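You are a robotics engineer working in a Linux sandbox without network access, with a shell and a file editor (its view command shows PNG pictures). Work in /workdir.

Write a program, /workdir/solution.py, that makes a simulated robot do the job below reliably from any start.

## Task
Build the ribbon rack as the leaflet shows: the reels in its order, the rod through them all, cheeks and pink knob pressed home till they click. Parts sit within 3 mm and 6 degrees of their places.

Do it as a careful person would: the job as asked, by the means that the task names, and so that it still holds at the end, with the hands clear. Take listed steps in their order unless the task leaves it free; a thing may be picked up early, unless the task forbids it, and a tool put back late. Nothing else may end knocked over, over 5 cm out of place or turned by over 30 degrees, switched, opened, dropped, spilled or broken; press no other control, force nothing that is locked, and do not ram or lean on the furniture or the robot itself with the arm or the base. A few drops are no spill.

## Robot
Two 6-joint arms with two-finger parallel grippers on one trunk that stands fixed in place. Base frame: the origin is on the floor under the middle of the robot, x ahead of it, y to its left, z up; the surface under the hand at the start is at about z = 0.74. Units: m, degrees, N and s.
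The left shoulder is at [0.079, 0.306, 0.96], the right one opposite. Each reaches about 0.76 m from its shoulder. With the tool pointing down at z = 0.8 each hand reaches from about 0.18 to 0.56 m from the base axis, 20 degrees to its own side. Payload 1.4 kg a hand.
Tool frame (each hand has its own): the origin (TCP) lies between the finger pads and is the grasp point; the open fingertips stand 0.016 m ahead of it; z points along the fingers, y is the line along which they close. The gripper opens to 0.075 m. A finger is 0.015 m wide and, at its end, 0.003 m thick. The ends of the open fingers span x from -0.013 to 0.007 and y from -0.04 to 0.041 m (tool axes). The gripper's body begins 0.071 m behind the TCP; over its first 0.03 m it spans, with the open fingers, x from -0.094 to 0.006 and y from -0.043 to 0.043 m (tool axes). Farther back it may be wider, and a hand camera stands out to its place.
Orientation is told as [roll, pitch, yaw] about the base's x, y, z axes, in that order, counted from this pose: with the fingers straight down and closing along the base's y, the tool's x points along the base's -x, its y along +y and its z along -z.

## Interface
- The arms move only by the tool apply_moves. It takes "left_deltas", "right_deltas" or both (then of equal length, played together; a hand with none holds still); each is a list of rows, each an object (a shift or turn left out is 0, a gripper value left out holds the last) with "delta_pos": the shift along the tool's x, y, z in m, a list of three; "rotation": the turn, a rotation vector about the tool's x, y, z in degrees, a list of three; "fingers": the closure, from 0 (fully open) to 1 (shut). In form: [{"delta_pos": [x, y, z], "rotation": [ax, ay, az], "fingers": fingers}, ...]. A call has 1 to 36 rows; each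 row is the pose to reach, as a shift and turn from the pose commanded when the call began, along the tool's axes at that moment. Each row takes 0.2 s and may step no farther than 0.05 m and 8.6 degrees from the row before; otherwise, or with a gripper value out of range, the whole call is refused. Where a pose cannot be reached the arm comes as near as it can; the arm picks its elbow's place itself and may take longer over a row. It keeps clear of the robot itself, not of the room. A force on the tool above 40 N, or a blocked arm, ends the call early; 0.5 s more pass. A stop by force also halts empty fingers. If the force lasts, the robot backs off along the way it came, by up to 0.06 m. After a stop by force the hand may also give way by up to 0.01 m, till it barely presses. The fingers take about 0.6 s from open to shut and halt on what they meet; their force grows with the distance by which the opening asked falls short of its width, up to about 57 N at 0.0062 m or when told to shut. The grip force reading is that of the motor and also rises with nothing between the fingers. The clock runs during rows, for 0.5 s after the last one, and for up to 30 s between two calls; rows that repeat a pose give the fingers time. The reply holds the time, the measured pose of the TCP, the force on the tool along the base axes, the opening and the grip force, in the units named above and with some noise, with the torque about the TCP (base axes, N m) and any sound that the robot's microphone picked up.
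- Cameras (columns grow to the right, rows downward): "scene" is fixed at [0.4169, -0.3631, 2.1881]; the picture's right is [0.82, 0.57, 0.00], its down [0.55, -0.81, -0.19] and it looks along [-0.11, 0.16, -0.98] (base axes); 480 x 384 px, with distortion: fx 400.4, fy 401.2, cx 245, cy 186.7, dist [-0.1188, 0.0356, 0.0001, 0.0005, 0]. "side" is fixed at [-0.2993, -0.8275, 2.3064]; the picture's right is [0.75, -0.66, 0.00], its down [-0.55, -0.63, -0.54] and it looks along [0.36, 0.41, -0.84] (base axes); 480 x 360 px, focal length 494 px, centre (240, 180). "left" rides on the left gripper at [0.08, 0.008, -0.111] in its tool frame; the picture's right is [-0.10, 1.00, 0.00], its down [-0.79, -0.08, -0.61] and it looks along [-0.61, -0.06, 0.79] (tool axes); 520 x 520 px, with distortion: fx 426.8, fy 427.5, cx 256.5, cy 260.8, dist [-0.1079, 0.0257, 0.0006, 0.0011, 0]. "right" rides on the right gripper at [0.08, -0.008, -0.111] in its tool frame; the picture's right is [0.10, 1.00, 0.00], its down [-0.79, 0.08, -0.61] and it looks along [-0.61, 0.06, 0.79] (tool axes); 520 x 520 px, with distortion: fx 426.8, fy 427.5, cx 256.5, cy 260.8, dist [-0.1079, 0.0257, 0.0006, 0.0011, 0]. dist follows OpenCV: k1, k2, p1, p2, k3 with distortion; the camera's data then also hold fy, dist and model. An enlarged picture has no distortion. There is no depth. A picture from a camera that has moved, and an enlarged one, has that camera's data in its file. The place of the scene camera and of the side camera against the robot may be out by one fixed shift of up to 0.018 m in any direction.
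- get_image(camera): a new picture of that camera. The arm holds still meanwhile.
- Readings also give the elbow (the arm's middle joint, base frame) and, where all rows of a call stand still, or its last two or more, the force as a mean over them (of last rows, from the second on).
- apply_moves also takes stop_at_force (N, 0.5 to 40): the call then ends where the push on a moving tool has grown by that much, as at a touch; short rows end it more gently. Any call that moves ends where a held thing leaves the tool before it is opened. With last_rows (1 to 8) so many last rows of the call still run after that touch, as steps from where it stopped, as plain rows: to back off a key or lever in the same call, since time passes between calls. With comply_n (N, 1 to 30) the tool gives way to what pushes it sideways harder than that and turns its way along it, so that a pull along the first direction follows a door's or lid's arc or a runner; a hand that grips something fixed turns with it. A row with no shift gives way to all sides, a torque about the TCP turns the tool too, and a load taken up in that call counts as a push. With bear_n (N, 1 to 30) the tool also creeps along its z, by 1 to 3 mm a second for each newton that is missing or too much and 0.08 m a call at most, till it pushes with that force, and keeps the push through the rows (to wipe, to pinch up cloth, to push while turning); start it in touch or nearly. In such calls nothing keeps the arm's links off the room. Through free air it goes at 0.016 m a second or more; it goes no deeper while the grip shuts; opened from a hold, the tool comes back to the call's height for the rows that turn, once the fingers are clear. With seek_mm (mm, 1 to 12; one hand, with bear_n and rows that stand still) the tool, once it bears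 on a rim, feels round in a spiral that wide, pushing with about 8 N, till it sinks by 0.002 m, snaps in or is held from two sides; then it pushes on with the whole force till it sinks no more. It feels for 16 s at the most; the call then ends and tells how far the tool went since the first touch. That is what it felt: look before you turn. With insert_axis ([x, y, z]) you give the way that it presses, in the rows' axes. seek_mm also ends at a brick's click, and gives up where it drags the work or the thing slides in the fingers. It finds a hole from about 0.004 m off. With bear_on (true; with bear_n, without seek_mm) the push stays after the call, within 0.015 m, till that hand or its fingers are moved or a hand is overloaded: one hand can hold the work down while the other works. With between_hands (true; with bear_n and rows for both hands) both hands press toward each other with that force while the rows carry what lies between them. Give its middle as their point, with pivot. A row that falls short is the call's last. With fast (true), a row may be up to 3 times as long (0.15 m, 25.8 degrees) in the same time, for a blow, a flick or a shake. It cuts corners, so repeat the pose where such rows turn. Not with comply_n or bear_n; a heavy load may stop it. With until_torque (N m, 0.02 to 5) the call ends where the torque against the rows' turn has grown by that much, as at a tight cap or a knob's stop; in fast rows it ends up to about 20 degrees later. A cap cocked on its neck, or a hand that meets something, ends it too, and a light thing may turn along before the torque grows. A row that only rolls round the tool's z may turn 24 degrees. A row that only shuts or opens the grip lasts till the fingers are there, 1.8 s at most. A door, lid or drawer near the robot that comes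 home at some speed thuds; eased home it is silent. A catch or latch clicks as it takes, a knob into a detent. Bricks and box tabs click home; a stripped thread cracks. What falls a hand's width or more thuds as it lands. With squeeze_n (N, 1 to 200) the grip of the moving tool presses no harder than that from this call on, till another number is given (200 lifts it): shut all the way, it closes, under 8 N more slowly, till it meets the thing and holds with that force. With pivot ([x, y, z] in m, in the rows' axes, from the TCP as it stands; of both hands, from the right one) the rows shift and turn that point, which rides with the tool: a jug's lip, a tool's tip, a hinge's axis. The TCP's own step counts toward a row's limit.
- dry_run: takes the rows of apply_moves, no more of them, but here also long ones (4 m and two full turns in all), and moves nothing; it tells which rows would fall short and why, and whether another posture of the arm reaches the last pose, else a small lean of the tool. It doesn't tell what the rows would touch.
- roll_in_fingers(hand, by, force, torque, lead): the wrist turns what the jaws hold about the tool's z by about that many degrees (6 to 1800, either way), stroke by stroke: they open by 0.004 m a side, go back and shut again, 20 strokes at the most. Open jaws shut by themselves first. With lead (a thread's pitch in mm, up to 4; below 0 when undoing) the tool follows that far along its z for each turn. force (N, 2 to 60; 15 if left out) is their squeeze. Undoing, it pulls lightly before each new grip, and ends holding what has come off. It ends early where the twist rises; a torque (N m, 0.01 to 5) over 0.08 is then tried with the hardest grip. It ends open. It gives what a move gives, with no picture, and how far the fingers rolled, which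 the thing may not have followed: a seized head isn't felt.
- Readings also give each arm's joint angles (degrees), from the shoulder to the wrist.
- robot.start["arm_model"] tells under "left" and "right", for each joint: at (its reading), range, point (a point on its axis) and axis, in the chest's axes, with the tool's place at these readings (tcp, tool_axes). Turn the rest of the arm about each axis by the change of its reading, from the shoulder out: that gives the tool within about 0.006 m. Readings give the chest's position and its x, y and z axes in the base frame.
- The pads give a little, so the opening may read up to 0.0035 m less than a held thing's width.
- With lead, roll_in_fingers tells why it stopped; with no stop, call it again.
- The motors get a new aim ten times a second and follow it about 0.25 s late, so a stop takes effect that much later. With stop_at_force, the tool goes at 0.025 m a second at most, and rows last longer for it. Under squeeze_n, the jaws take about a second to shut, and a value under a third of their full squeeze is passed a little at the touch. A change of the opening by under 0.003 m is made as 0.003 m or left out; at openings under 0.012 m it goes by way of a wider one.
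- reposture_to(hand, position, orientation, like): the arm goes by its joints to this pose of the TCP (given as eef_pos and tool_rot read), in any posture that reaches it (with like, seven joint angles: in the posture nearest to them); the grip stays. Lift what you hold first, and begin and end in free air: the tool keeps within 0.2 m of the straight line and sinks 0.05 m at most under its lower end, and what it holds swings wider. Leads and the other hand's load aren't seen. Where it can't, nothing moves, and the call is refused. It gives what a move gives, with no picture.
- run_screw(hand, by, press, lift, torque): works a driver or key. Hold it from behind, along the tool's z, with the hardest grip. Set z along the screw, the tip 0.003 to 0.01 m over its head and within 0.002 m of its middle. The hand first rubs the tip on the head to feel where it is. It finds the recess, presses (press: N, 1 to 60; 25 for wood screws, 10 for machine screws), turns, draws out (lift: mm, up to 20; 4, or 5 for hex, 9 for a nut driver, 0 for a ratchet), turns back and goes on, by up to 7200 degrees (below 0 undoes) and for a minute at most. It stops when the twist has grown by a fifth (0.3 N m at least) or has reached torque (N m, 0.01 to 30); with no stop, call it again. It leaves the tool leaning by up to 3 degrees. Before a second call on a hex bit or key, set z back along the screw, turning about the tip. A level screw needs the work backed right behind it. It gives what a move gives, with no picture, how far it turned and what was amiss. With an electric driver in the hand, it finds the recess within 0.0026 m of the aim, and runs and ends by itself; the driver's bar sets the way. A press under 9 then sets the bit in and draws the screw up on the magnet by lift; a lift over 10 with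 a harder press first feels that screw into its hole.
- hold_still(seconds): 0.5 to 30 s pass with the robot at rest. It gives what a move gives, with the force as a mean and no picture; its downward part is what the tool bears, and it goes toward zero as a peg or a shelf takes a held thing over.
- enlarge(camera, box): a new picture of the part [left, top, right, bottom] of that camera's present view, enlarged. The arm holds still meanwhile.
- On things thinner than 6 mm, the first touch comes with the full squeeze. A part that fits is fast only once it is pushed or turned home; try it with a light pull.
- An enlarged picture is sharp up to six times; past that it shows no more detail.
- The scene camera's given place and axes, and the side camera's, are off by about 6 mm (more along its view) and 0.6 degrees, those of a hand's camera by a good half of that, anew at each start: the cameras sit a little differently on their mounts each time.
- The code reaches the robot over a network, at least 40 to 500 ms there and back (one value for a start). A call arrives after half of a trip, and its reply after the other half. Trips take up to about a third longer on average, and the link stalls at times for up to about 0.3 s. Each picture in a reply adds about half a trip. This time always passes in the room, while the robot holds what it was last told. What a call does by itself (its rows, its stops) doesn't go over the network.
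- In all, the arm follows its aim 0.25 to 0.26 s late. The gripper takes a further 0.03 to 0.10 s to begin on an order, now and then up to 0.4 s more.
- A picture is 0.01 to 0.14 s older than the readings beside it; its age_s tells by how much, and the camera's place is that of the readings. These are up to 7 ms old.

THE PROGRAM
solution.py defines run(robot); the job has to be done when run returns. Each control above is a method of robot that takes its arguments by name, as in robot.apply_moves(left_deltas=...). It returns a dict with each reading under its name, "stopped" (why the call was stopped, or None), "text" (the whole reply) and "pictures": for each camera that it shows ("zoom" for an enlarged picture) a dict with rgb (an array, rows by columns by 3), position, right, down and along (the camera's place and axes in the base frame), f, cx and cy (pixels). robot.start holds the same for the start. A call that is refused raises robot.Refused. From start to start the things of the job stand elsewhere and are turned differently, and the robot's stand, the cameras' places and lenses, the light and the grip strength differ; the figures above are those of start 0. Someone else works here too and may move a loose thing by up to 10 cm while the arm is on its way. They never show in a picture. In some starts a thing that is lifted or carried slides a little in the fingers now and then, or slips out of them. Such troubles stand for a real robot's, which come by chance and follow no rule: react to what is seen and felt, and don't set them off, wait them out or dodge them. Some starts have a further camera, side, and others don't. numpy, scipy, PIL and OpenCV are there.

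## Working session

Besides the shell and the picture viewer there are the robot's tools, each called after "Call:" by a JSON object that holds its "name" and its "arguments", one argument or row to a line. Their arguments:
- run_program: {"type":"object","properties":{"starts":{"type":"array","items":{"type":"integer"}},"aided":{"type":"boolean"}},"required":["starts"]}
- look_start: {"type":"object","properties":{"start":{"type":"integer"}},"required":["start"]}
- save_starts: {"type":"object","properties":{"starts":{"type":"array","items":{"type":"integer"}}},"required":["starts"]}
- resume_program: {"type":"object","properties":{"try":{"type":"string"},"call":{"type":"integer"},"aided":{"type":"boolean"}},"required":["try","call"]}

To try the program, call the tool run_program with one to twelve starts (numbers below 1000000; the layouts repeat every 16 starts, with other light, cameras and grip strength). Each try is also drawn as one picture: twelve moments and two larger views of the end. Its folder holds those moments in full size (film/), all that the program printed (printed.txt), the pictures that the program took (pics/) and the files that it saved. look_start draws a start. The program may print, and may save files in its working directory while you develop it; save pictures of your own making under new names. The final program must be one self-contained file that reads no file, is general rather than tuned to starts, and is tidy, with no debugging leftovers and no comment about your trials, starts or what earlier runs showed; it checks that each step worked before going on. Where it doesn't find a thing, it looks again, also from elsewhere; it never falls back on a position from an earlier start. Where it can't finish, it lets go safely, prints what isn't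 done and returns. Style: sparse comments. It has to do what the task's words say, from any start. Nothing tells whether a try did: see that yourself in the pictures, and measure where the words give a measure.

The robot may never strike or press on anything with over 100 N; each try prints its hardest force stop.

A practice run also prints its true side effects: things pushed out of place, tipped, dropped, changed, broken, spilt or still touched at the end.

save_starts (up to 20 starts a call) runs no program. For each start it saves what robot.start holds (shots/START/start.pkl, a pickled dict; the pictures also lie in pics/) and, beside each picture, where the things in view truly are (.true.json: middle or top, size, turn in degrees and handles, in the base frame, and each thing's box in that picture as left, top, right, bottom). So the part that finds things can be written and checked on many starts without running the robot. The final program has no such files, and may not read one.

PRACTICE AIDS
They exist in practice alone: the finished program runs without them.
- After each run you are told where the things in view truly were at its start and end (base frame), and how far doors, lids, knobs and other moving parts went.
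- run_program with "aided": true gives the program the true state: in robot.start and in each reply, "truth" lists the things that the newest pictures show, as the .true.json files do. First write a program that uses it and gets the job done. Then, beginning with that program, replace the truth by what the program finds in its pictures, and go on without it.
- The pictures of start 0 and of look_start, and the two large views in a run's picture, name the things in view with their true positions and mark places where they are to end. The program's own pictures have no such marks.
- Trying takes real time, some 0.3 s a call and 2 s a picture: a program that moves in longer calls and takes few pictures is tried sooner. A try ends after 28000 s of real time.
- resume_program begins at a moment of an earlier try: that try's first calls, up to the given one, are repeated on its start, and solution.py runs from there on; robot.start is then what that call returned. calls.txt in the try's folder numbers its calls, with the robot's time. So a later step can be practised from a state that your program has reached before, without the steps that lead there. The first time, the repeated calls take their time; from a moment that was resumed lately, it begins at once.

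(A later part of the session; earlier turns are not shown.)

```bash
cd /workdir/dev && cat arm.py room.py
```

```text
# ---------------------------------------------------------------- moving soft arms

FRICTION = np.radians([0.62, 0.6, 0.95, 1.25, 1.3, 0.75])
FRICTION_PER_METRE = np.radians([0, 2.7, 0, 0, 0, 0])
BACKLASH = np.radians([0.2, 0.11, 0.04, 0.07, 0.12, 0.02])
SAG = np.radians([0, -0.27, -0.08, 0, 0, 0])
STIFFNESS = np.array([80.0, 80, 80, 10, 10, 10])
OPENING = 75


class Setback(Exception):
    """A step that did not work out."""


class Hand(Thing):
    """The true joint angles are q + offset. A moving joint trails its aim by sag + way * friction."""

    def __init__(self, world, side, start):
        self.chain = Chain(start['arm_model'][side], pose(start['chest position']))
        self.sign = 1 if side == 'left' else -1
        self.q = np.radians(start[side + '_joint angles'])[JOINTS]
        self.aim, self.offset, self.way = self.q, np.zeros(6), np.zeros(6)
        self.sag, self.rubbing = SAG, FRICTION
        self.held, self.shut, self.barred = None, False, []
        super().__init__(world, side, errors=np.radians([1.3, 1.3, 1.3, 1.8, 1.8, 2.5]))
        self.read(start)
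        self.aim = self.reading
        self.mount = inv(self.chain.forward(self.reading)) @ View(start['pictures'][side]).T
        self.camera = Thing(world, side, parent=self, local=self.mount, errors=doubt((2.3, 2.3, 4), 0.22))
        self.camera.overview = View(start['pictures'][side], self.camera)

    @property
    def T(self):
        return self.chain.forward(self.q + self.offset)

    def motion(self):
        _, axes, points = self.chain.frames(self.q + self.offset)
        M = np.zeros((6, len(self.world.P)))
        M[:, self.slot] = np.vstack([np.cross(points, axes).T, axes.T])
        return M

    def shift(self, step):
        self.offset = self.offset + step

    def note(self, reading):
        self.reading = self.chain.solve(reading)
        q = self.reading - BACKLASH * np.tanh((self.aim - self.reading) / (0.3 * DEG))
        self.loosen(0.3 * DEG * np.sqrt(min(1, np.abs(q - self.q).max() / (15 * DEG))) * np.ones(6))
        self.q = q

    def read(self, reply):
        rotation = Rotation.from_euler('xyz', reply[self.name + '_tool_rot'], degrees=True).as_matrix() @ DOWNWARD
        self.note(pose(reply[self.name + '_eef_pos'], rotation))
        self.gap = reply[self.name + '_finger_gap'] / MM
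        self.solids = hand_solids(round(self.gap * 2) / 2, self.sign)

    def emptied(self):
        return bool(self.held) and self.gap < 6

    def room(self, q):
        """Degrees left to the nearest limit; the elbow is kept well bent."""
        room = np.minimum(q - self.chain.limits[:, 0], self.chain.limits[:, 1] - q) / DEG
        return np.minimum(room.min(-1), (q[..., 2] / DEG - 32) / 2)

    def strain(self, goals):
        """The cost of how near each pose takes the joints to their limits or to where they failed, and the hand to the trunk."""
        q = self.chain.postures(goals) - self.offset
        room = self.room(q)
        x, y, z = np.moveaxis(np.stack([goals @ self.mount[:, 3], goals[..., 3]], -2)[..., :3], -1, 0)
        ahead, aside, above = x - self.chain.pillar[0], np.abs(y) - abs(self.chain.pillar[1]), z - self.chain.pillar[2]
        off_trunk = (np.hypot(np.maximum(ahead, 0), np.maximum(aside, 0)) / MM - np.where(above > -0.03, 110, (135, 180))).min(-1)
        cost = (np.maximum(18 - room, 0) / 8) ** 2 + 5 * np.maximum(5 - room, 0) + (np.maximum(30 - off_trunk, 0) / 12) ** 2
        cost += sum(15 * np.exp(-((q - failed) ** 2).sum(-1) / (20 * DEG) ** 2) for failed in self.barred)
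        return np.where((room > 3) & (off_trunk > 0), cost, np.inf)

    def softness(self, goals, way):
        """By how many mm the aim must lead the tool for each newton of a push along a way."""
        J = self.chain.jacobian(self.chain.postures(goals))
        return np.linalg.norm(J @ (way @ J / STIFFNESS)[..., None], axis=(-2, -1)) / MM

    def nearest(self, goals):
        low, high = self.chain.limits.T + [[2.5 * DEG], [-2.5 * DEG]]
        return np.clip(self.chain.postures(goals) - self.offset, low, high)

    def line(self, start, goal, step):
        """Joint readings that lead from the readings start to the goal in a straight line."""
        here = self.chain.forward(start + self.offset)
        gap = gap_of(here, goal)
        count = int(max(np.linalg.norm(gap[:3]) / (step * MM), np.linalg.norm(gap[3:]) / (min(6, 0.6 * step) * DEG))) + 1
        path = self.nearest(np.array([here @ nudge(gap * k / count) for k in range(1, count + 1)]))
        return list(path + start + self.offset - self.chain.postures(here))

    def friction(self, q):
        return self.rubbing + FRICTION_PER_METRE * self.chain.reach(q)

    def aims(self, path):
        """Aims that lead each joint along a path by as much as its friction holds it back."""
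        way = np.clip((self.aim - self.q - self.sag) / self.friction(self.q), -1, 1)
        stuck, aims = self.q, []
        for q, following in zip(path, list(path[1:]) + [path[-1]]):
            moving = np.abs(following - stuck) > 0.12 * DEG
            way, stuck = np.where(moving, np.sign(following - stuck), way), np.where(moving, q, stuck)
            aims.append(q + self.sag + way * self.friction(q))
        self.way = way
        return aims

    def learn(self, pace):
        """Corrects sag and friction by where the joints have come to rest, unless something held them up."""
        error = self.aim - self.q - self.sag - self.way * self.friction(self.q)
        say('     lag', self.name, error / DEG * 10, pace / DEG * self.way)  #dbg
        if np.abs(error).max() < 1.2 * DEG:
            error = 0.12 * error * ((0.08 * DEG < pace) & (pace < 1.5 * DEG))
            self.sag, self.rubbing = self.sag + error, self.rubbing + error * self.way

    def give(self, force):
        """How far the aim must lie beyond the joints for the tool to push with this force."""
        return force @ self.chain.jacobian(self.q + self.offset) / STIFFNESS

    def rise(self):
        """By how many mm the free tool rises for each newton of a push along x, y and z."""
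        return self.give(np.eye(3)) @ self.chain.jacobian(self.q + self.offset)[2] / MM

    def within_limits(self, aims):
        return np.clip(aims, *(self.chain.limits + [0.5 * DEG, -0.5 * DEG]).T)

    def rows(self, aims):
        origin = self.chain.forward(self.aim)
        gaps = [gap_of(origin, self.chain.forward(aim)) for aim in aims]
        return [{'delta_pos': gap[:3].tolist(), 'rotation': np.degrees(gap[3:]).tolist()} for gap in gaps]

    def stride(self, a, b):
        gap = gap_of(self.chain.forward(a), self.chain.forward(b))
        return max(np.linalg.norm(gap[:3]) / 0.045, np.linalg.norm(gap[3:]) / (7.8 * DEG))


class Rig:
    def __init__(self, robot):
        self.robot, self.world = robot, World()
        self.left, self.right = self.hands = [Hand(self.world, side, robot.start) for side in ('left', 'right')]
        self.fixed, self.clicks = [], [0]
        for name in ('scene', 'side'):
            if name in robot.start['pictures']:
                camera = Thing(self.world, name, local=View(robot.start['pictures'][name]).T, errors=doubt(11, 0.5))
                camera.overview = View(robot.start['pictures'][name], camera)
                self.fixed.append(camera)

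    def forget(self):
        """Drops what was learnt about the errors of the arms and the fixed cameras."""
        for thing in self.hands + self.fixed + [self.world.table]:
            thing.put(None, thing.first, thing.slack)
        for hand in self.hands:
            hand.offset = np.zeros(6)

    def ask(self, control, **arguments):
        """Calls the robot and keeps count of the clicks. A pop undoes one."""
        try:
            reply = getattr(self.robot, control)(**arguments)
        except self.robot.Refused as refusal:
            raise Setback(refusal) from None
        for sound in re.findall('snap|click|pop', str(reply.get('heard'))):
            self.clicks.append(self.clicks[-1] + (-1 if sound == 'pop' else 1))
        return reply

    def picture(self, camera, region=None):
        if region is None:
            view = View(self.ask('get_image', camera=camera.name)['pictures'][camera.name], camera)
        else:
            view = View(self.ask('enlarge', camera=camera.name, box=[int(b) for b in region])['pictures']['zoom'], camera)
        if camera.parent:
            camera.parent.note(view.T @ inv(camera.parent.mount))
        return view

    def play(self, plans, rest=3, gap=None):
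        """Plays lists of joint aims, one for each hand; gap is the opening to ask of their fingers."""
        count = max(len(aims) for aims in plans.values())
        plans = {hand: [hand.aim] + list(aims) + [aims[-1]] * (count - len(aims) + rest) for hand, aims in plans.items()}
        rows = {hand: [] for hand in plans}
        for k in range(count + rest):
            parts = int(max(hand.stride(*aims[k:k + 2]) for hand, aims in plans.items())) + 1
            for hand, aims in plans.items():
                rows[hand] += list(np.linspace(aims[k], aims[k + 1], parts + 1)[1:])
        fingers = {} if gap is None else {'fingers': float(np.clip(1 - gap / OPENING, 0, 1))}
        for first in range(0, max(map(len, rows.values())), 36):
            self.send({hand: hand.within_limits(aims[first:first + 36]) for hand, aims in rows.items()}, fingers)

    def send(self, plans, fingers):
        reply = self.ask('apply_moves', **{hand.name + '_deltas': [dict(row, **fingers) for row in hand.rows(aims)]
                                           for hand, aims in plans.items()})
        for hand in self.hands:
            hand.read(reply)
        for hand, aims in plans.items():
            hand.aim = aims[-1]
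        if reply['stopped'] or 'out of reach' in reply['text']:
            short = [hand for hand in plans if np.abs(hand.aim - hand.q).max() > 2.5 * DEG]
            for hand in plans:
                self.reset(hand, reply)
                if hand in short and f'{hand.name} hand out of reach' in reply['text']:
                    hand.barred.append(hand.q)
            if reply['stopped'] or short:
                raise Setback(reply['stopped'] or 'a pose was out of reach')
        for hand in self.hands:
            if hand.emptied():
                raise Setback(f'the {hand.held.name} has left the fingers')

    def reset(self, hand, reply):
        """After a stop the robot's aim is unknown; this sets it to where the hand is."""
        hand.aim = hand.reading
        with suppress(Setback):
            hand.read(self.ask('reposture_to', hand=hand.name, position=list(reply[hand.name + '_eef_pos']),
                               orientation=list(reply[hand.name + '_tool_rot']), like=list(reply[hand.name + '_joint angles'])))

    def follow(self, paths, rest=3, gap=None):
        """Takes hands along joint paths through free air."""
        tails = {hand: ([hand.q] + path)[-4:] for hand, path in paths.items()}
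        self.play({hand: hand.aims(path) for hand, path in paths.items()}, rest, gap)
        for hand, tail in tails.items():
            if rest >= 3:
                hand.learn(np.abs(tail[-1] - tail[0]) / (len(tail) - 1))

    def move(self, hand, goal, step, **options):
        self.follow({hand: hand.line(hand.q, goal, step)}, **options)

    def feed(self, hand, stages, step, **options):
        """Leads a hand through stages of (pose, force to push with), in touch with the work."""
        path, forces = [hand.q], [np.zeros(3)]
        for goal, force in stages:
            leg = hand.line(path[-1], goal, step)
            path += leg
            forces += list(np.linspace(forces[-1], force, len(leg) + 1)[1:])
        self.play({hand: hand.aims(path[1:]) + hand.give(np.array(forces[1:]))}, **options)

    def relax(self, *hands):
        self.play({hand: np.linspace(hand.aim, hand.q + hand.sag, 4)[1:] for hand in hands}, rest=0)

    def set_gap(self, hand, gap):
        self.play({hand: [hand.aim]}, rest=2, gap=gap)


# ---------------------------------------------------------------- room for the hands

GRID = 1.5 * MM


def cells(points):
    return np.rint((points[..., :2] - AREA[:, 0]) / GRID).astype(np.int32)


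def wire(solids, spacing):
    """Points along the edges of solids."""
    return np.concatenate([np.linspace(a, b, int(np.linalg.norm(b - a) / (spacing * MM)) + 2)
                           for solid in solids for a, b in solid.ends])


@lru_cache(maxsize=None)
def hand_points(gap):
    fingers = hand_solids(gap, 1)[:6]
    body = [Solid(box((-100, 12), both(max(54, gap / 2 + 31)), (-95, -58)), 'hand'),
            Solid(box((0, 112), both(28), (-148, -100)), 'hand'), Solid(box((-90, 2), both(46), (-215, -95)), 'hand')]
    points = np.vstack([wire(fingers[::3], 3), wire(fingers, 9), wire(body, 14)])
    return np.unique(points.round(4), axis=0).astype(np.float32)


class Relief:
    """The height of all that stands on the table. Beyond the work place it rises, for the leaflet."""

    def __init__(self, table, things, outline):
        x, y = np.meshgrid(*(np.arange(*span, GRID) for span in AREA), indexing='ij')
        walls = ConvexHull(outline).equations
        outside = [a * x + b * y + c for a, b, c in walls]
        self.within = np.max(outside, 0) < 0.005
        self.around = np.max([out - 0.07 * wall[0] for out, wall in zip(outside, walls)], 0) < 0.08
        beyond = np.max([out for out, wall in zip(outside, walls) if wall[0] > 0.7], 0)
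        self.top = (table + 1.4 * np.maximum(beyond - 0.03, 0)).astype(np.float32)
        for thing in things:
            for solid in thing.solids:
                corners = np.maximum(cells(apply(thing.T, solid.points)), 0)
                part = tuple(slice(low, high + 1) for low, high in zip(corners.min(0), corners.max(0)))
                a, b, c, d = (solid.planes @ inv(thing.T)).T[..., None, None]
                z = -(a * x[part] + b * y[part] + d) / np.where(np.abs(c) < 1e-6, 1e-6, c)
                top, bottom = np.where(c > -1e-6, z, np.inf).min(0), np.where(c > -1e-6, -np.inf, z).max(0)
                self.top[part] = np.maximum(self.top[part], np.where(top > bottom, top, 0))
        self.widened = [self.widen(margin) + margin * MM for margin in (1.5, 3, 6)]

    def widen(self, mm, image=None):
        size = 2 * round(mm * MM / GRID) + 1
        return cv2.dilate(self.top if image is None else image, cv2.getStructuringElement(cv2.MORPH_ELLIPSE, (size, size)))

    def index(self, points):
        return tuple(np.moveaxis(np.clip(cells(points), 0, np.array(self.top.shape) - 1), -1, 0))

    def bears(self, points):
        return (points[:, 2] - self.top[self.index(points)]).min() < 8 * MM

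    def crowding(self, poses, points):
        """The cost of how near these points come to anything, for each pose."""
        points = carried(poses, points)
        index = self.index(points)
        touched = [(points[..., 2] < heights[index]).any(1) for heights in self.widened]
        return np.select(touched, [np.inf, 4, 1], 0)


# ---------------------------------------------------------------- ways to hold a part

def grip(yaw=0, lean=0):
    """Fingers down, turned by yaw and leant away from the camera."""
    return spin(Z, yaw) @ spin(Y, -lean) @ pose(rotation=DOWNWARD)


def fan(middle, yaws, width, depths, leans=range(-180, 180, 5)):
    """Grips round one closing axis as (pose, width, cost); depths tell what holding further back costs."""
    return [(at(*middle) @ grip(yaw, lean) @ at(z=-depth), width, cost)
            for yaw in yaws for lean in leans for depth, cost in depths.items()]


class Kind:
    """How a part can be held, which turns leave it as it is, and how it lies on a flat top."""

    def __init__(self, grips, spins=(0,), flips=False, clicks=False, rests=()):
        self.grips, self.widths, self.costs = (np.array(column) for column in zip(*grips))
        self.spins = np.array([spin(Y, angle) for angle in spins])
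        self.holds = self.spins[:, None] @ self.grips
        self.flips = [(pose(), 0)] + [(spin(Z, 180), 2.5)] * flips
        self.rests, self.clicks, self.seating = rests, clicks, 0
        self.askew = self.grips[:, 2, 2] > -0.55


ROUND = range(0, 360, 10)
CHEEK = Kind(fan((0, 0, 6), (0, 180), 9.8, {0: 0, 6: 1}) + fan((0, 0, -9), (90, -90), 48, {0: 1.5, 6: 1.5, 13: 2.5, 17.5: 4}),
             flips=True, clicks=True, rests=[at(z=43)] + [rest for a in (90, -90) for rest in (at(z=4.9) @ spin(X, a), at(z=24) @ spin(Y, a))])
REEL = Kind(fan((0, 0, 0), (90,), 51, {6: 0}) + fan((0, 0, 0), (0, 180), 30, {17: 3}, (0, 5)),
            ROUND, flips=True, rests=[at(z=26)] + [at(z=15.1) @ spin(X, a) for a in (90, -90)])
ROD = Kind(fan((0, 7, 0), (90,), 24, {5: 0, 8: 1, 10.5: 2}) + fan((0, -100, 0), (90,), 10, {5: 0, 12: 1}), ROUND,
           rests=[at(z=11.7) @ spin(X, 1.9)])
KNOB = Kind(fan((0, -4, 0), (90,), 24, {5: 0, 8: 0.5, 10.5: 1.5})
            + fan((0, 0, 0), (0, 180), 24, {6: 1, 13: 1.5}, range(-20, 50, 5)),
            ROUND, clicks=True, rests=[at(z=12)] + [at(z=12) @ spin(X, a) for a in (90, -90)])
CHEEK.seating = np.where(CHEEK.widths > 20, 12, 0)
REEL.seating = np.where(REEL.widths > 40, 0, np.inf)
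# Rod and knob are set on with the fingers leaning toward the rack: the camera sees the way, and the wrist can push.
ROD.seating = np.where((ROD.grips[:, 1, 0] > 0.7) & (ROD.grips[:, 1, 2] < -0.4) & (ROD.widths > 20), 0, np.inf)
KNOB.seating = np.where((KNOB.grips[:, 1, 0] < -0.7) & (KNOB.grips[:, 1, 2] > 0.4), 0, np.inf)


def rate(hand, tools, ways, relief=None, gaps=(), push=None):
    """The cost of each tool pose, from which the hand must be able to go the given ways, with its fingers at each of the gaps."""
    lean, slope = -np.arcsin(np.clip(tools[..., 2, 0], -1, 1)) / DEG, np.abs(tools[..., 2, 1])
    cost = np.where((tools[..., 2, 2] < -0.5) & (slope < 0.6), ((lean - 15) / 30) ** 2 + (slope / 0.25) ** 2, np.inf)
    able = np.isfinite(cost)
    cost[able] += np.max([hand.strain(pose(way) @ tools[able]) for way in [0 * Z] + ways], 0)
    if push is not None:
        able = np.isfinite(cost)
        cost[able] += (np.maximum(hand.softness(tools[able], push) - 4.4, 0) / 0.6) ** 2
    for widths in gaps if relief else ():
        for gap in np.unique(widths):
            able = np.isfinite(cost) & (widths == gap)
            cost[able] += relief.crowding(tools[able], hand_points(float(gap)))
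    return cost


def opened(width):
    return np.minimum(width + 20, OPENING)
```

```bash
cd /workdir/dev && sed -n 1,300p cell.py
```

```text
# ---------------------------------------------------------------- the work place

LIFT = 0.07 * Z
CARRY = 0.085
# A held part mostly stays as it was in the fingers, but it may have slid.
IN_HAND = [doubt((0.5, 0.15, 0.5), (0.2, 0.8, 0.2)), doubt((5, 0.5, 5), (1, 10, 1))] + 2 * [doubt((11, 0.5, 11), (1, 14, 1))]
SEATED, LAID, FALLEN = round_part(1, 1.2), doubt((2.5, 2.5, 0.5), (0.2, 0.2, 3)), doubt(3, 4)


def raised(T, mm):
    return at(z=mm) @ T


def poised(tool, mm):
    """A tool pose drawn back upward, in the plane of the fingers."""
    return pose(unit(Z - tool[:3, 1] * tool[2, 1]) * mm * MM) @ tool


def miss(goal, T):
    return np.linalg.norm(goal[:3, 3] - T[:3, 3]) / MM


def cheapest(options, otherwise):
    """The best of some (cost, ...), if any is possible."""
    options = [option for option in options if np.isfinite(option[0])]
    if not options:
        raise Setback(otherwise)
    return min(options, key=lambda option: option[0])


class Part(Thing):
    """seat is the part's place on the base, and entry the way from there to where it is set on, in mm."""

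    def __init__(self, name, solids, parent, local, errors, kind, seat, entry=(0, 0, 0)):
        super().__init__(parent.world, name, solids, parent, local, errors)
        self.kind, self.seat, self.entry = kind, seat, np.array(entry) * MM
        self.points, self.skin = wire(solids, 8), skin(solids, self.world.random)
        self.middle = (self.points.min(0) + self.points.max(0)) / 2
        self.fitted = self.clicked = self.well_held = False
        self.presses = 0

    def ways(self, base):
        """Where the hand must be able to go from the seat. A cheek is tilted outward and back on its way in."""
        tilts = [0.03 * np.sign(self.seat[1, 3]) * base[:3, 1], -0.04 * base[:3, 0]] * (self.kind is CHEEK)
        return [LIFT + base[:3, :3] @ self.entry] + tilts

    def push(self, base):
        """The way in which the part is pressed."""
        return -base[:3, :3] @ unit(self.entry) if self.entry.any() else -Z

    def haul(self, spot):
        """The cost of carrying the part to a spot. Swinging a long part round takes it over the table's edge."""
        size = np.ptp(self.points[:, 1])
        return miss(spot, self.T) / 300 + 25 * size * np.linalg.norm(spot[:3, 1] - self.T[:3, 1]) ** 2

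    def pivot(self):
        return pose() if isinstance(self.parent, Hand) else pose(self.local[:3, 3])


class Cell(Rig):
    def __init__(self, robot):
        super().__init__(robot)
        world, away = self.world, flat(5, 0, 0)
        self.table = world.table
        self.base = Thing(world, 'base', base_solids(), self.table, away)
        frame = Thing(world, 'frame board', frame_board_solids(), self.table, away)
        reels = Thing(world, 'reel board', reel_board_solids(), self.table, away)
        self.stands = [self.base, frame, reels]
        self.cheeks = [Part(name + ' cheek', cheek_solids(), frame, at(60, side * 50, 53.3), doubt(0.5, 1), CHEEK,
                            at(0, side * SLOT_Y, AXIS_Z)) for name, side in (('right', -1), ('left', 1))]
        self.reels = [Part(colour + ' reel', reel_solids(colour), reels, at(*CRADLES[colour], 35), round_part(0.6, 1), REEL,
                           at(0, (2 - k) * PITCH, 47.8)) for k, colour in enumerate(ORDER)]
        self.rod = Part('rod', rod_solids(), frame, at(-90, 106.5, 34), round_part((0.7, 2, 0.5), 0.3), ROD,
                        at(0, 104.5, AXIS_Z), (0, 228, 0))
        self.knob = Part('knob', knob_solids(), frame, at(-12, -60, 24), round_part(1, 1), KNOB,
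                         at(0, -107, AXIS_Z), (0, -35, 0))
        self.parts = self.cheeks + self.reels + [self.rod, self.knob]
        self.outline = np.zeros((0, 2))
        self.setbacks = []

    def other(self, hand):
        return self.right if hand is self.left else self.left

    # Going about

    def relief(self, *without):
        things = [t for t in self.stands + [p for p in self.parts if not p.lost] if t.parent not in self.hands]
        return Relief(self.table.T[2, 3], [t for t in things if t not in without], self.outline)

    def aloft(self, hand, tool):
        """The tool pose raised till the hand and its load pass over everything."""
        points = hand_points(float(OPENING))
        if hand.held:
            points = np.vstack([points, apply(hand.held.local, hand.held.points)])
        return pose(Z * max(0, self.table.T[2, 3] + CARRY - apply(tool, points)[:, 2].min())) @ tool

    def journey(self, hand, goal):
        """A joint path up, across at a safe height, and down to the goal."""
        path = hand.line(hand.q, self.aloft(hand, hand.T), 16)
        end = hand.nearest(self.aloft(hand, goal))
        count = int(max(np.abs(end - path[-1]).max() / (6 * DEG), miss(goal, hand.T) / 30)) + 1
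        for q in np.linspace(path[-1], end, count + 1)[1:]:
            path.append(hand.nearest(self.aloft(hand, hand.chain.forward(q + hand.offset))))
        return path + hand.line(path[-1], goal, 12)

    def park(self, *hands):
        goals = {hand: pose((0.25, hand.sign * 0.55, 0.95)) @ grip(hand.sign * 30) for hand in hands}
        paths = {hand: self.journey(hand, goal) for hand, goal in goals.items() if miss(goal, hand.T) > 40}
        if paths:
            self.follow(paths, rest=2)

    def travel(self, hand, goal, alone=True, **options):
        if alone:
            self.park(self.other(hand))
        self.follow({hand: self.journey(hand, goal)}, **options)

    def behold(self, hand, point, yaws, leans, reach, alone=True):
        """Takes a hand to where its camera has a point in the free part of its picture, reach mm off."""
        back = pose(-hand.mount[:3, 3] - reach * MM * unit([-0.36, 0, 1]))
        tools = np.array([pose(point) @ grip(yaw, lean) @ back for lean in leans for yaw in yaws])
        strain = hand.strain(tools)
        if np.isfinite(strain.min()):
            self.travel(hand, tools[strain.argmin()], alone)
        return self.picture(hand.camera)

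    # Looking

    def zoom(self, camera, centre, radius):
        view, seen = camera.overview, apply(inv(camera.T), centre)
        half = min(radius * MM * view.f[0] / abs(seen[2]), view.height / 2 - 1) * np.array([view.width / view.height, 1])
        middle = np.clip(view.project(seen), half, np.array([view.width, view.height]) - half)
        return self.picture(camera, np.r_[middle - half, middle + half])

    def track(self, view, thing):
        """Tracks a thing together with what it lies on and what lies on that. Returns its support."""
        stand = thing.parent if thing.parent in self.stands else thing
        self.world.track(view, [stand] + [part for part in stand.children() if not part.lost])
        return thing.support or 0

    def refit(self, view, thing, doubts, enough):
        """Tracks a thing under growing doubts till its support is enough. A far fit must be clearly better."""
        start, was, fits = self.world.state(), thing.local, []
        for errors in doubts:
            self.world.restore(start)
            thing.loosen(errors)
            support = self.track(view, thing)
            far = min(np.linalg.norm(gap_of(was, thing.local) / doubt(100, 70)), 0.22)
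            fits.append((support - (0.05 + far) * bool(fits), self.world.state()))
            if support > enough:
                break
        self.world.restore(max(fits, key=lambda fit: fit[0])[1])
        return (thing.support or 0) > FOUND

    def a_bay_off(self, view):
        """The bays repeat, so a base that was moved may seem to fit in a wrong place."""
        state, support, rivals = self.world.state(), self.base.support or 0, []
        for bays in (-2, -1, 1, 2):
            self.base.local = self.base.local @ at(y=bays * PITCH)
            rivals.append(self.track(view, self.base))
            self.world.restore(state)
        say('  rivals', support * 100, np.array(rivals) * 100)  #dbg
        return max(rivals) > support + (0.08 if support > 0.65 or self.setbacks else -0.05)

    def check(self, view, thing):
        """Corrects a thing by a picture. If it or its stand is not found, or only far off, it has been moved."""
        # What has clicked goes with the base, and little shows of the seated rod.
        if thing in self.parts and thing.fitted and (thing.clicked or thing is self.rod):
            thing = self.base
        start, expected = self.world.state(), thing.on(view.camera)
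        stand = thing.parent if thing.parent in self.stands else thing
        found = self.refit(view, thing, [np.zeros(6), 4 * thing.slack], 0.65)
        jump = miss(expected, thing.on(view.camera))
        if jump > 48 or (stand.support is not None and stand.support < (FAINT if found else FOUND)):
            thing, found = stand, False
        if not found or (thing is self.base and jump > 6 and self.a_bay_off(view)):
            self.world.restore(start)
            thing.lost = True
            raise Setback(f'the {thing.name} is not where it was')

    def look(self, hand, thing):
        """Checks and corrects a thing with a hand's camera, and sees how the hand's load sits in the fingers."""
        view = self.picture(hand.camera)
        self.check(view, thing)
        if hand.held:
            self.refit(view, hand.held, IN_HAND, 0.85)
        return view

    def pin(self, thing, camera, local, errors):
        """Sets a thing on the table where a camera saw it, so that it shares that camera's error."""
        thing.put(self.table, local, upright(3, 1))
        thing.loosen(upright(300, 30))
        G = thing.motion_on(camera)[[0, 1, 5]] / errors[[0, 1, 5], None]
        self.world.update(G.T @ G, np.zeros(G.shape[1]))

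    def from_above(self, point, reach, along=None):
        """A picture of a point by the camera of a free hand on that side; if a line is given, aslant along it."""
        hand = min(self.hands, key=lambda hand: bool(hand.held) - hand.sign * point[1])
        if along is None:
            along, turns, leans = point - hand.chain.pillar, (0, 40, -40, 80, -80), (0, -10, 15, 30, 45)
        else:
            turns, leans = (0, 180, 25, -25, 155, 205, 50, -50, 130, 230), (15, 30)
        return self.behold(hand, point, np.degrees(np.arctan2(along[1], along[0])) + np.array(turns), leans, reach)

    def outlooks(self):
        for camera in self.fixed:
            yield self.picture(camera)
        for y in (0, 0.3, -0.3):
            yield self.from_above(np.array([0.47, y, TABLE_Z]), 420)

    def note_place(self, thing):
        thing.lost = False
        self.outline = np.vstack([self.outline, apply(thing.T, thing.solids[0].points)[:, :2]])

    def locate(self, stand):
        for view in self.outlooks():
            place, score = likely_place(view, stand, np.arange(-60, 61, 6))
            say('candidate', stand.name, round(score * 100), place[:2, 3] * 1000, round(yaw_of(place) / DEG))  #dbg
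            if score > 0.5:
                self.pin(stand, view.camera, place, upright(5, 3))
                self.track(view, stand)
                if self.track(self.zoom(view.camera, stand.T[:3, 3], 190), stand) > FOUND:
                    return self.note_place(stand)
        raise Setback(f'the {stand.name} is nowhere to be seen')

    def clues(self, view, point, part):
        stand = min(self.stands, key=lambda stand: miss(pose(point), stand.T))
        self.refit(view, stand, [np.zeros(6), stand.slack], 0.65)
        return Clues(view, part, stand, self.relief(part))

    def traces(self, part):
        """Places where a lost part may be, with the clues to them: where it was, then wherever its colours show."""
        was, relief = apply(part.T, part.middle), self.relief()
        yield np.r_[was[:2], relief.top[relief.index(was)]], []
        tiles = [np.array([x, y, TABLE_Z]) for x in (0.4, 0.6) for y in np.arange(-0.48, 0.49, 0.24)]
        for camera in self.fixed + [None]:
            for tile in sorted(tiles, key=lambda tile: np.linalg.norm(tile - was)):
                if camera:
                    self.park(*self.hands)
                clues = [self.clues(self.zoom(camera, tile, 190) if camera else self.from_above(tile, 400), tile, part)]
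                place, score = resting_pose(part, clues, clues[0].spots(4000))
                say('seek', part.name, tile[:2] * 1000, round(100 * score), place[:3, 3] * 1000, place[:3, 1] * 10);show_clues(clues, place)  #dbg
                if score > 0.15:
                    yield apply(place, part.middle), clues

    def recognise(self, part, clues, point):
        """Fits a part to the last of the clues' pictures, lying in each way near a point. Tells whether it is as it was."""
        close, start, fits = clues[-1], self.world.state(), []
        spots = np.vstack([close.spots(1500), point + self.world.random.normal(size=(1500, 3)) * 0.01])
        spots = spots[np.linalg.norm(spots - point, axis=1) < 0.12]
        guesses = [(0.05 + 0.07 * part.lost, part.parent, part.local, part.slack)]
        rests = [(-0.08, None, 180)] * 2 + [(0, rest, 180) for rest in part.kind.rests]
        for favour, rest, step in rests + [(0.1, pose(rotation=part.T[:3, :3]), 45)] * part.lost:
            place, _ = resting_pose(part, clues, spots, rest)
            middle = pose(apply(place, part.middle))
            guesses += [(favour, self.table, inv(self.table.T) @ middle @ spin(Z, yaw) @ inv(middle) @ place, FALLEN)
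                        for yaw in range(0, 360, step)]
        for k, (favour, *guess) in enumerate(guesses):
            part.lost = False
            part.put(*guess)
            self.refit(close.view, part, [np.zeros(6), 2 * FALLEN], 0.8)
            support, score = part.support or 0, np.mean([clue.score(part.T[None]) for clue in clues])
            say('     guess', round(support * 100), round(score * 100), part.T[:3, 3] * 1000, part.T[:3, 1] * 10, part.T[:3, 2] * 10)  #dbg
            if support + 0.3 * min(score, 0.3) > 0.65 and close.relief.bears(apply(part.T, part.points)):
                fits.append((support + favour + 0.3 * score, k, self.world.state()))
            self.world.restore(start)
        _, k, state = max(fits, default=(0, None, start))
        self.world.restore(state)
        say('  close', len(fits), k, part.T[:3, 3] * 1000, part.T[:3, 1] * 10, part.T[:3, 2] * 10);show_clues([close], part.T if fits else place)  #dbg
        return k == 0

    def seek(self, part):
        """Finds a lost part again, and looks at it with a hand's camera from side after side till two looks agree."""
        for point, clues in self.traces(part):
            along = None
            for look in range(4):
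                view = self.from_above(point, 340 if part is self.rod else 260, along)
                clues.append(self.clues(view, point, part))
                if (self.recognise(part, clues, point) and look) or part.lost:
                    break
                point = apply(part.T, part.middle)
                along = np.cross(Z, point - view.camera.T[:3, 3])
            if not part.lost:
                say('  found', part.parent.name, part.T[:3, 3] * 1000, part.T[:3, 1] * 10, part.T[:3, 2] * 10)  #dbg
                part.fitted = self.seated(part)
                if part.fitted:
                    part.put(self.base, part.seat, SEATED)
                return self.note_place(part)
        raise Setback(f'the {part.name} is nowhere to be seen')

    def seated(self, part):
        """Whether a part's axis is where it belongs. Only the rod and the knob have a right way round."""
        place = part.on(self.base)
        along = place[1, 1] if part.entry.any() else abs(place[1, 1])
        return miss(place, part.seat) < 5 and along > 0.98

    def tell_ends(self, view, knob):
        """The knob's outline is alike both ways round; its hole shows as a dark middle."""
        eye = unit(view.camera.on(knob)[:3, 3])
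```

```bash
cd /workdir/dev && sed -n 301,520p cell.py
```

```text
        if abs(eye[1]) > 0.3:
            middle, rim = (view.colours(view.project(apply(knob.on(view.camera), MM * np.array(
                lathe([(12 * np.sign(eye[1]), radius)]))))).mean() for radius in (2, 8))
            say('  ends', eye[1] * 10, middle / rim * 10)  #dbg
            if (middle < 0.86 * rim) != (eye[1] > 0):
                knob.local = knob.local @ spin(Z, 180)
                raise Setback('the knob lies the other way round')

    def survey(self):
        self.park(*self.hands)
        if any(thing.lost for thing in self.world.things):
            self.forget()
            say('FORGET')  #dbg
        for stand in self.stands:
            self.locate(stand)
        for hand in self.hands:
            if not hand.held:
                self.world.track(self.picture(hand.camera), [hand])
        for part in self.parts:
            if part.lost and part.parent not in self.hands:
                self.seek(part)

    # Choosing grips

    def holds(self, hand, part, place, ways, relief=None, taking=True, push=None):
        """For each of the part's grips: the cost of holding it so at a place, and the best spin for that."""
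        widths = part.kind.widths
        cost = rate(hand, place @ part.kind.holds, ways, relief, [opened(widths)] + [widths + 3] * taking, push)
        return cost.min(0), cost.argmin(0)

    def seat_costs(self, hand, part, base, relief=None):
        push = part.push(base) if part.kind.clicks else None
        return part.kind.seating + np.min([extra + self.holds(hand, part, base @ part.seat @ flip, part.ways(base), relief, False, push)[0]
                                           for flip, extra in part.kind.flips], 0)

    def pressing_grip(self, part, place, relief=None):
        """The cost, hand, hold and width of the best grip for pressing a part that sits at a place."""
        options = []
        for hand in self.hands_for(part):
            costs, spins = self.holds(hand, part, place, [LIFT], relief, push=part.push(place))
            costs += part.kind.costs + part.kind.seating
            k = costs.argmin()
            options.append((costs[k], hand, part.kind.holds[spins[k], k], part.kind.widths[k]))
        return min(options, key=lambda option: option[0])

    def turned(self, hand, place, ways, flips, relief):
        """The cost of setting the held part at a place, and the turn that leaves it the same there and suits the hand."""
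        part = hand.held
        turns = np.array([flip @ turn for flip, _ in flips for turn in part.kind.spins])
        cost = rate(hand, place @ turns @ inv(part.local), ways, relief, [opened(round(hand.gap))])
        cost += np.repeat([extra for _, extra in flips], len(part.kind.spins))
        return cost.min(), turns[cost.argmin()]

    def in_lane(self, points):
        """Whether points lie where the rod and the knob are led in."""
        x, y, _ = apply(inv(self.base.T), points).T / MM
        return ((np.abs(x) < 40) & (y > -190)).any()

    def spots(self, part, relief):
        """Some poses in which the part could be laid on a free, flat top."""
        random, spots = np.random.default_rng(len(self.setbacks)), []
        high, low = relief.widen(12), -relief.widen(12, -relief.top)
        level = relief.within & (high - low < 1 * MM) & (high < self.table.T[2, 3] + 0.012)
        for x, y in random.uniform(self.outline.min(0), self.outline.max(0), (20000, 2)):
            rest = part.kind.rests[random.integers(len(part.kind.rests))]
            yaw = random.uniform(-np.pi, np.pi) * random.choice((1, 0.3))
            index = relief.index(np.array([x, y]))
            if level[index] and len(spots) < 500:
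                spot = flat(x, y, yaw, relief.top[index]) @ rest
                points = apply(spot, part.points)
                if level[relief.index(points)].all() and not (part is self.knob and self.in_lane(points)):
                    spots.append(spot)
        return spots

    def onward(self, part, spot, there, relief=None):
        """Each hand's grip costs at a spot, and the least cost of going on from there to the seat."""
        middle = {hand: self.holds(hand, part, spot, [LIFT], relief)[0] + part.kind.costs for hand in self.hands}
        return middle, min((middle[hand] + np.minimum(there[hand], 30 + 15 * part.kind.askew)).min() for hand in there)

    def route(self, part, direct=True):
        """The hand, hold and width with which to take a part, and whether that grip can seat it."""
        kind, relief = part.kind, self.relief(part)
        here = {hand: self.holds(hand, part, part.T, [LIFT], relief) for hand in self.hands}
        there = {hand: self.seat_costs(hand, part, self.base.T, relief) + kind.costs for hand in self.hands_for(part)}

        def best(onward):
            costs = {hand: here[hand][0] + cost for hand, cost in onward.items()}
            hand = min(costs, key=lambda hand: costs[hand].min())
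            k = costs[hand].argmin()
            return costs[hand][k], hand, kind.holds[here[hand][1][k], k], kind.widths[k]

        def by_way_of(spot, relief=None):
            middle, rest = self.onward(part, spot, there, relief)
            cost, *choice = best(middle)
            return cost + rest + 4 + part.haul(spot), *choice, False

        options = [(*best(there), True)] if direct else []
        if not direct or options[0][0] > 12:
            spots = sorted(self.spots(part, relief), key=lambda spot: by_way_of(spot)[0])
            options += [by_way_of(spot, relief) for spot in spots[:25]]
        cost, *choice = cheapest(options, f'no hand can take the {part.name}')
        say('route', part.name, round(options[0][0], 1), round(cost, 1), choice[0].name, tool_words(part.T @ choice[1]), choice[2], choice[3])  #dbg
        return choice

    def hands_for(self, part):
        return {self.rod: [self.left], self.knob: [self.right]}.get(part, self.hands)

    # Taking and laying

    def grasp(self, hand, thing, hold, width, alone=True):
        self.travel(hand, poised(thing.T @ hold, 65), alone, gap=opened(width))
        view = self.look(hand, thing)
        if thing is self.knob:
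            self.tell_ends(view, thing)
        for _ in range(3):
            self.move(hand, poised(thing.T @ hold, 32), 10)
            self.look(hand, thing)
            self.move(hand, thing.T @ hold, 6)
            say('  reach', mmdeg(gap_of(thing.T @ hold, hand.T)))  #dbg
            if miss(thing.T @ hold, hand.T) < 3.5:
                break
        hand.shut = True
        self.set_gap(hand, 0)
        say('grasped', thing.name, hand.gap, mmdeg(gap_of(thing.T @ hold, hand.T)))  #dbg
        if abs(hand.gap - width + 1) > 3.5:
            thing.lost = True
            raise Setback(f'the fingers missed the {thing.name}')

    def hold(self, hand, part, hold, width, alone=True):
        self.grasp(hand, part, hold, width, alone)
        if part.parent is not self.table:
            part.parent.loosen(upright(1.5, 0.7))
        local = part.on(hand)
        local[1, 3] = inv(hold)[1, 3]
        part.put(hand, local, doubt((1, 0.4, 1), 1))
        hand.held = part

    def regrip(self, part):
        """Takes hold of a part where it sits in the rack."""
        _, hand, hold, width = cheapest([self.pressing_grip(part, part.T, self.relief(part))], f'the {part.name} is out of reach')
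        say('regrip', part.name, _, tool_words(part.T @ hold))  #dbg
        self.hold(hand, part, hold, width, alone=not self.other(hand).held)
        return hand

    def withdraw(self, hand):
        """Lifts the held part clear, after drawing it out of the rack if it sticks in it."""
        part = hand.held
        if part.entry.any():
            offset = part.on(self.base)[:3, 3] - part.seat[:3, 3]
            share = offset @ part.entry / (part.entry @ part.entry)
            if -0.2 < share < 1 and np.hypot(offset[0], offset[2]) < 0.015 and part.on(self.base)[1, 1] > 0.95:
                self.move(hand, pose(part.T[:3, :3] @ part.entry * (1 - share)) @ hand.T, 5)
        self.move(hand, raised(hand.T, 18), 5, rest=0)

    def take(self, part, direct=True):
        hand, hold, width, part.well_held = self.route(part, direct)
        self.hold(hand, part, hold, width)
        part.fitted, part.clicked, part.presses = False, False, 0
        self.withdraw(hand)

    def release(self, hand, *place):
        """Opens the fingers and draws them away; place is the (parent, pose, errors) in which their load is left."""
        part, hand.held = hand.held, None
        if part:
            part.put(*place)
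        self.relax(hand)
        self.set_gap(hand, opened(hand.gap - 4))
        hand.shut = False
        hand.loosen(np.full(6, 0.2 * DEG))
        self.move(hand, poised(hand.T, 40), 8)

    def lay(self, hand):
        """Lays the held part down so that it can be taken on to its seat."""
        part, relief = hand.held, self.relief()
        there = {hand: self.seat_costs(hand, part, self.base.T, relief) + part.kind.costs for hand in self.hands_for(part)}

        def by_way_of(spot, relief=None, drop=0):
            cost, turn = self.turned(hand, raised(spot, drop), [LIFT], part.kind.flips[:1], relief)
            if np.isfinite(cost):
                cost += min(self.onward(part, spot, there, relief)[1], 60) + part.haul(spot) + drop
            return cost, spot @ turn

        spots = sorted(self.spots(part, relief), key=lambda spot: by_way_of(spot)[0])
        cost, spot = cheapest([by_way_of(spot, relief, drop) for spot in spots[:40] for drop in (2, 7, 15)],
                              f'there is no place to lay the {part.name}')
        say('lay', part.name, round(cost, 1), spot[:3, 3] * 1000, spot[:3, 1] * 10, tool_words(spot @ inv(part.local)))  #dbg
        below = min(self.stands, key=lambda stand: miss(spot, stand.T))
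        spot = inv(below.T) @ spot

        def tool(height):
            return raised(below.T @ spot @ inv(part.local), height)

        self.travel(hand, tool(30))
        view = self.picture(hand.camera)
        self.track(view, below)
        self.refit(view, part, IN_HAND, 0.85)
        self.move(hand, tool(8), 6, rest=0)
        self.feed(hand, [(tool(-4), 0 * Z)], 2)
        laid = inv(self.table.T) @ below.T @ spot
        laid[:2, 3] = part.on(self.table)[:2, 3]
        self.release(hand, self.table, laid, LAID)
        self.look(hand, part)
        say('laid', part.name, mmdeg(gap_of(below.T @ spot, part.T)))  #dbg

    def fetch(self, part):
        """Gets a part into a hand, in a grip that can seat it."""
        for _ in range(5):
            for hand in self.hands:
                if hand.held is part and part.well_held:
                    return hand
                if hand.held:
                    self.lay(hand)
            self.take(part)
        raise Setback(f'no grip on the {part.name} suits its place')
```

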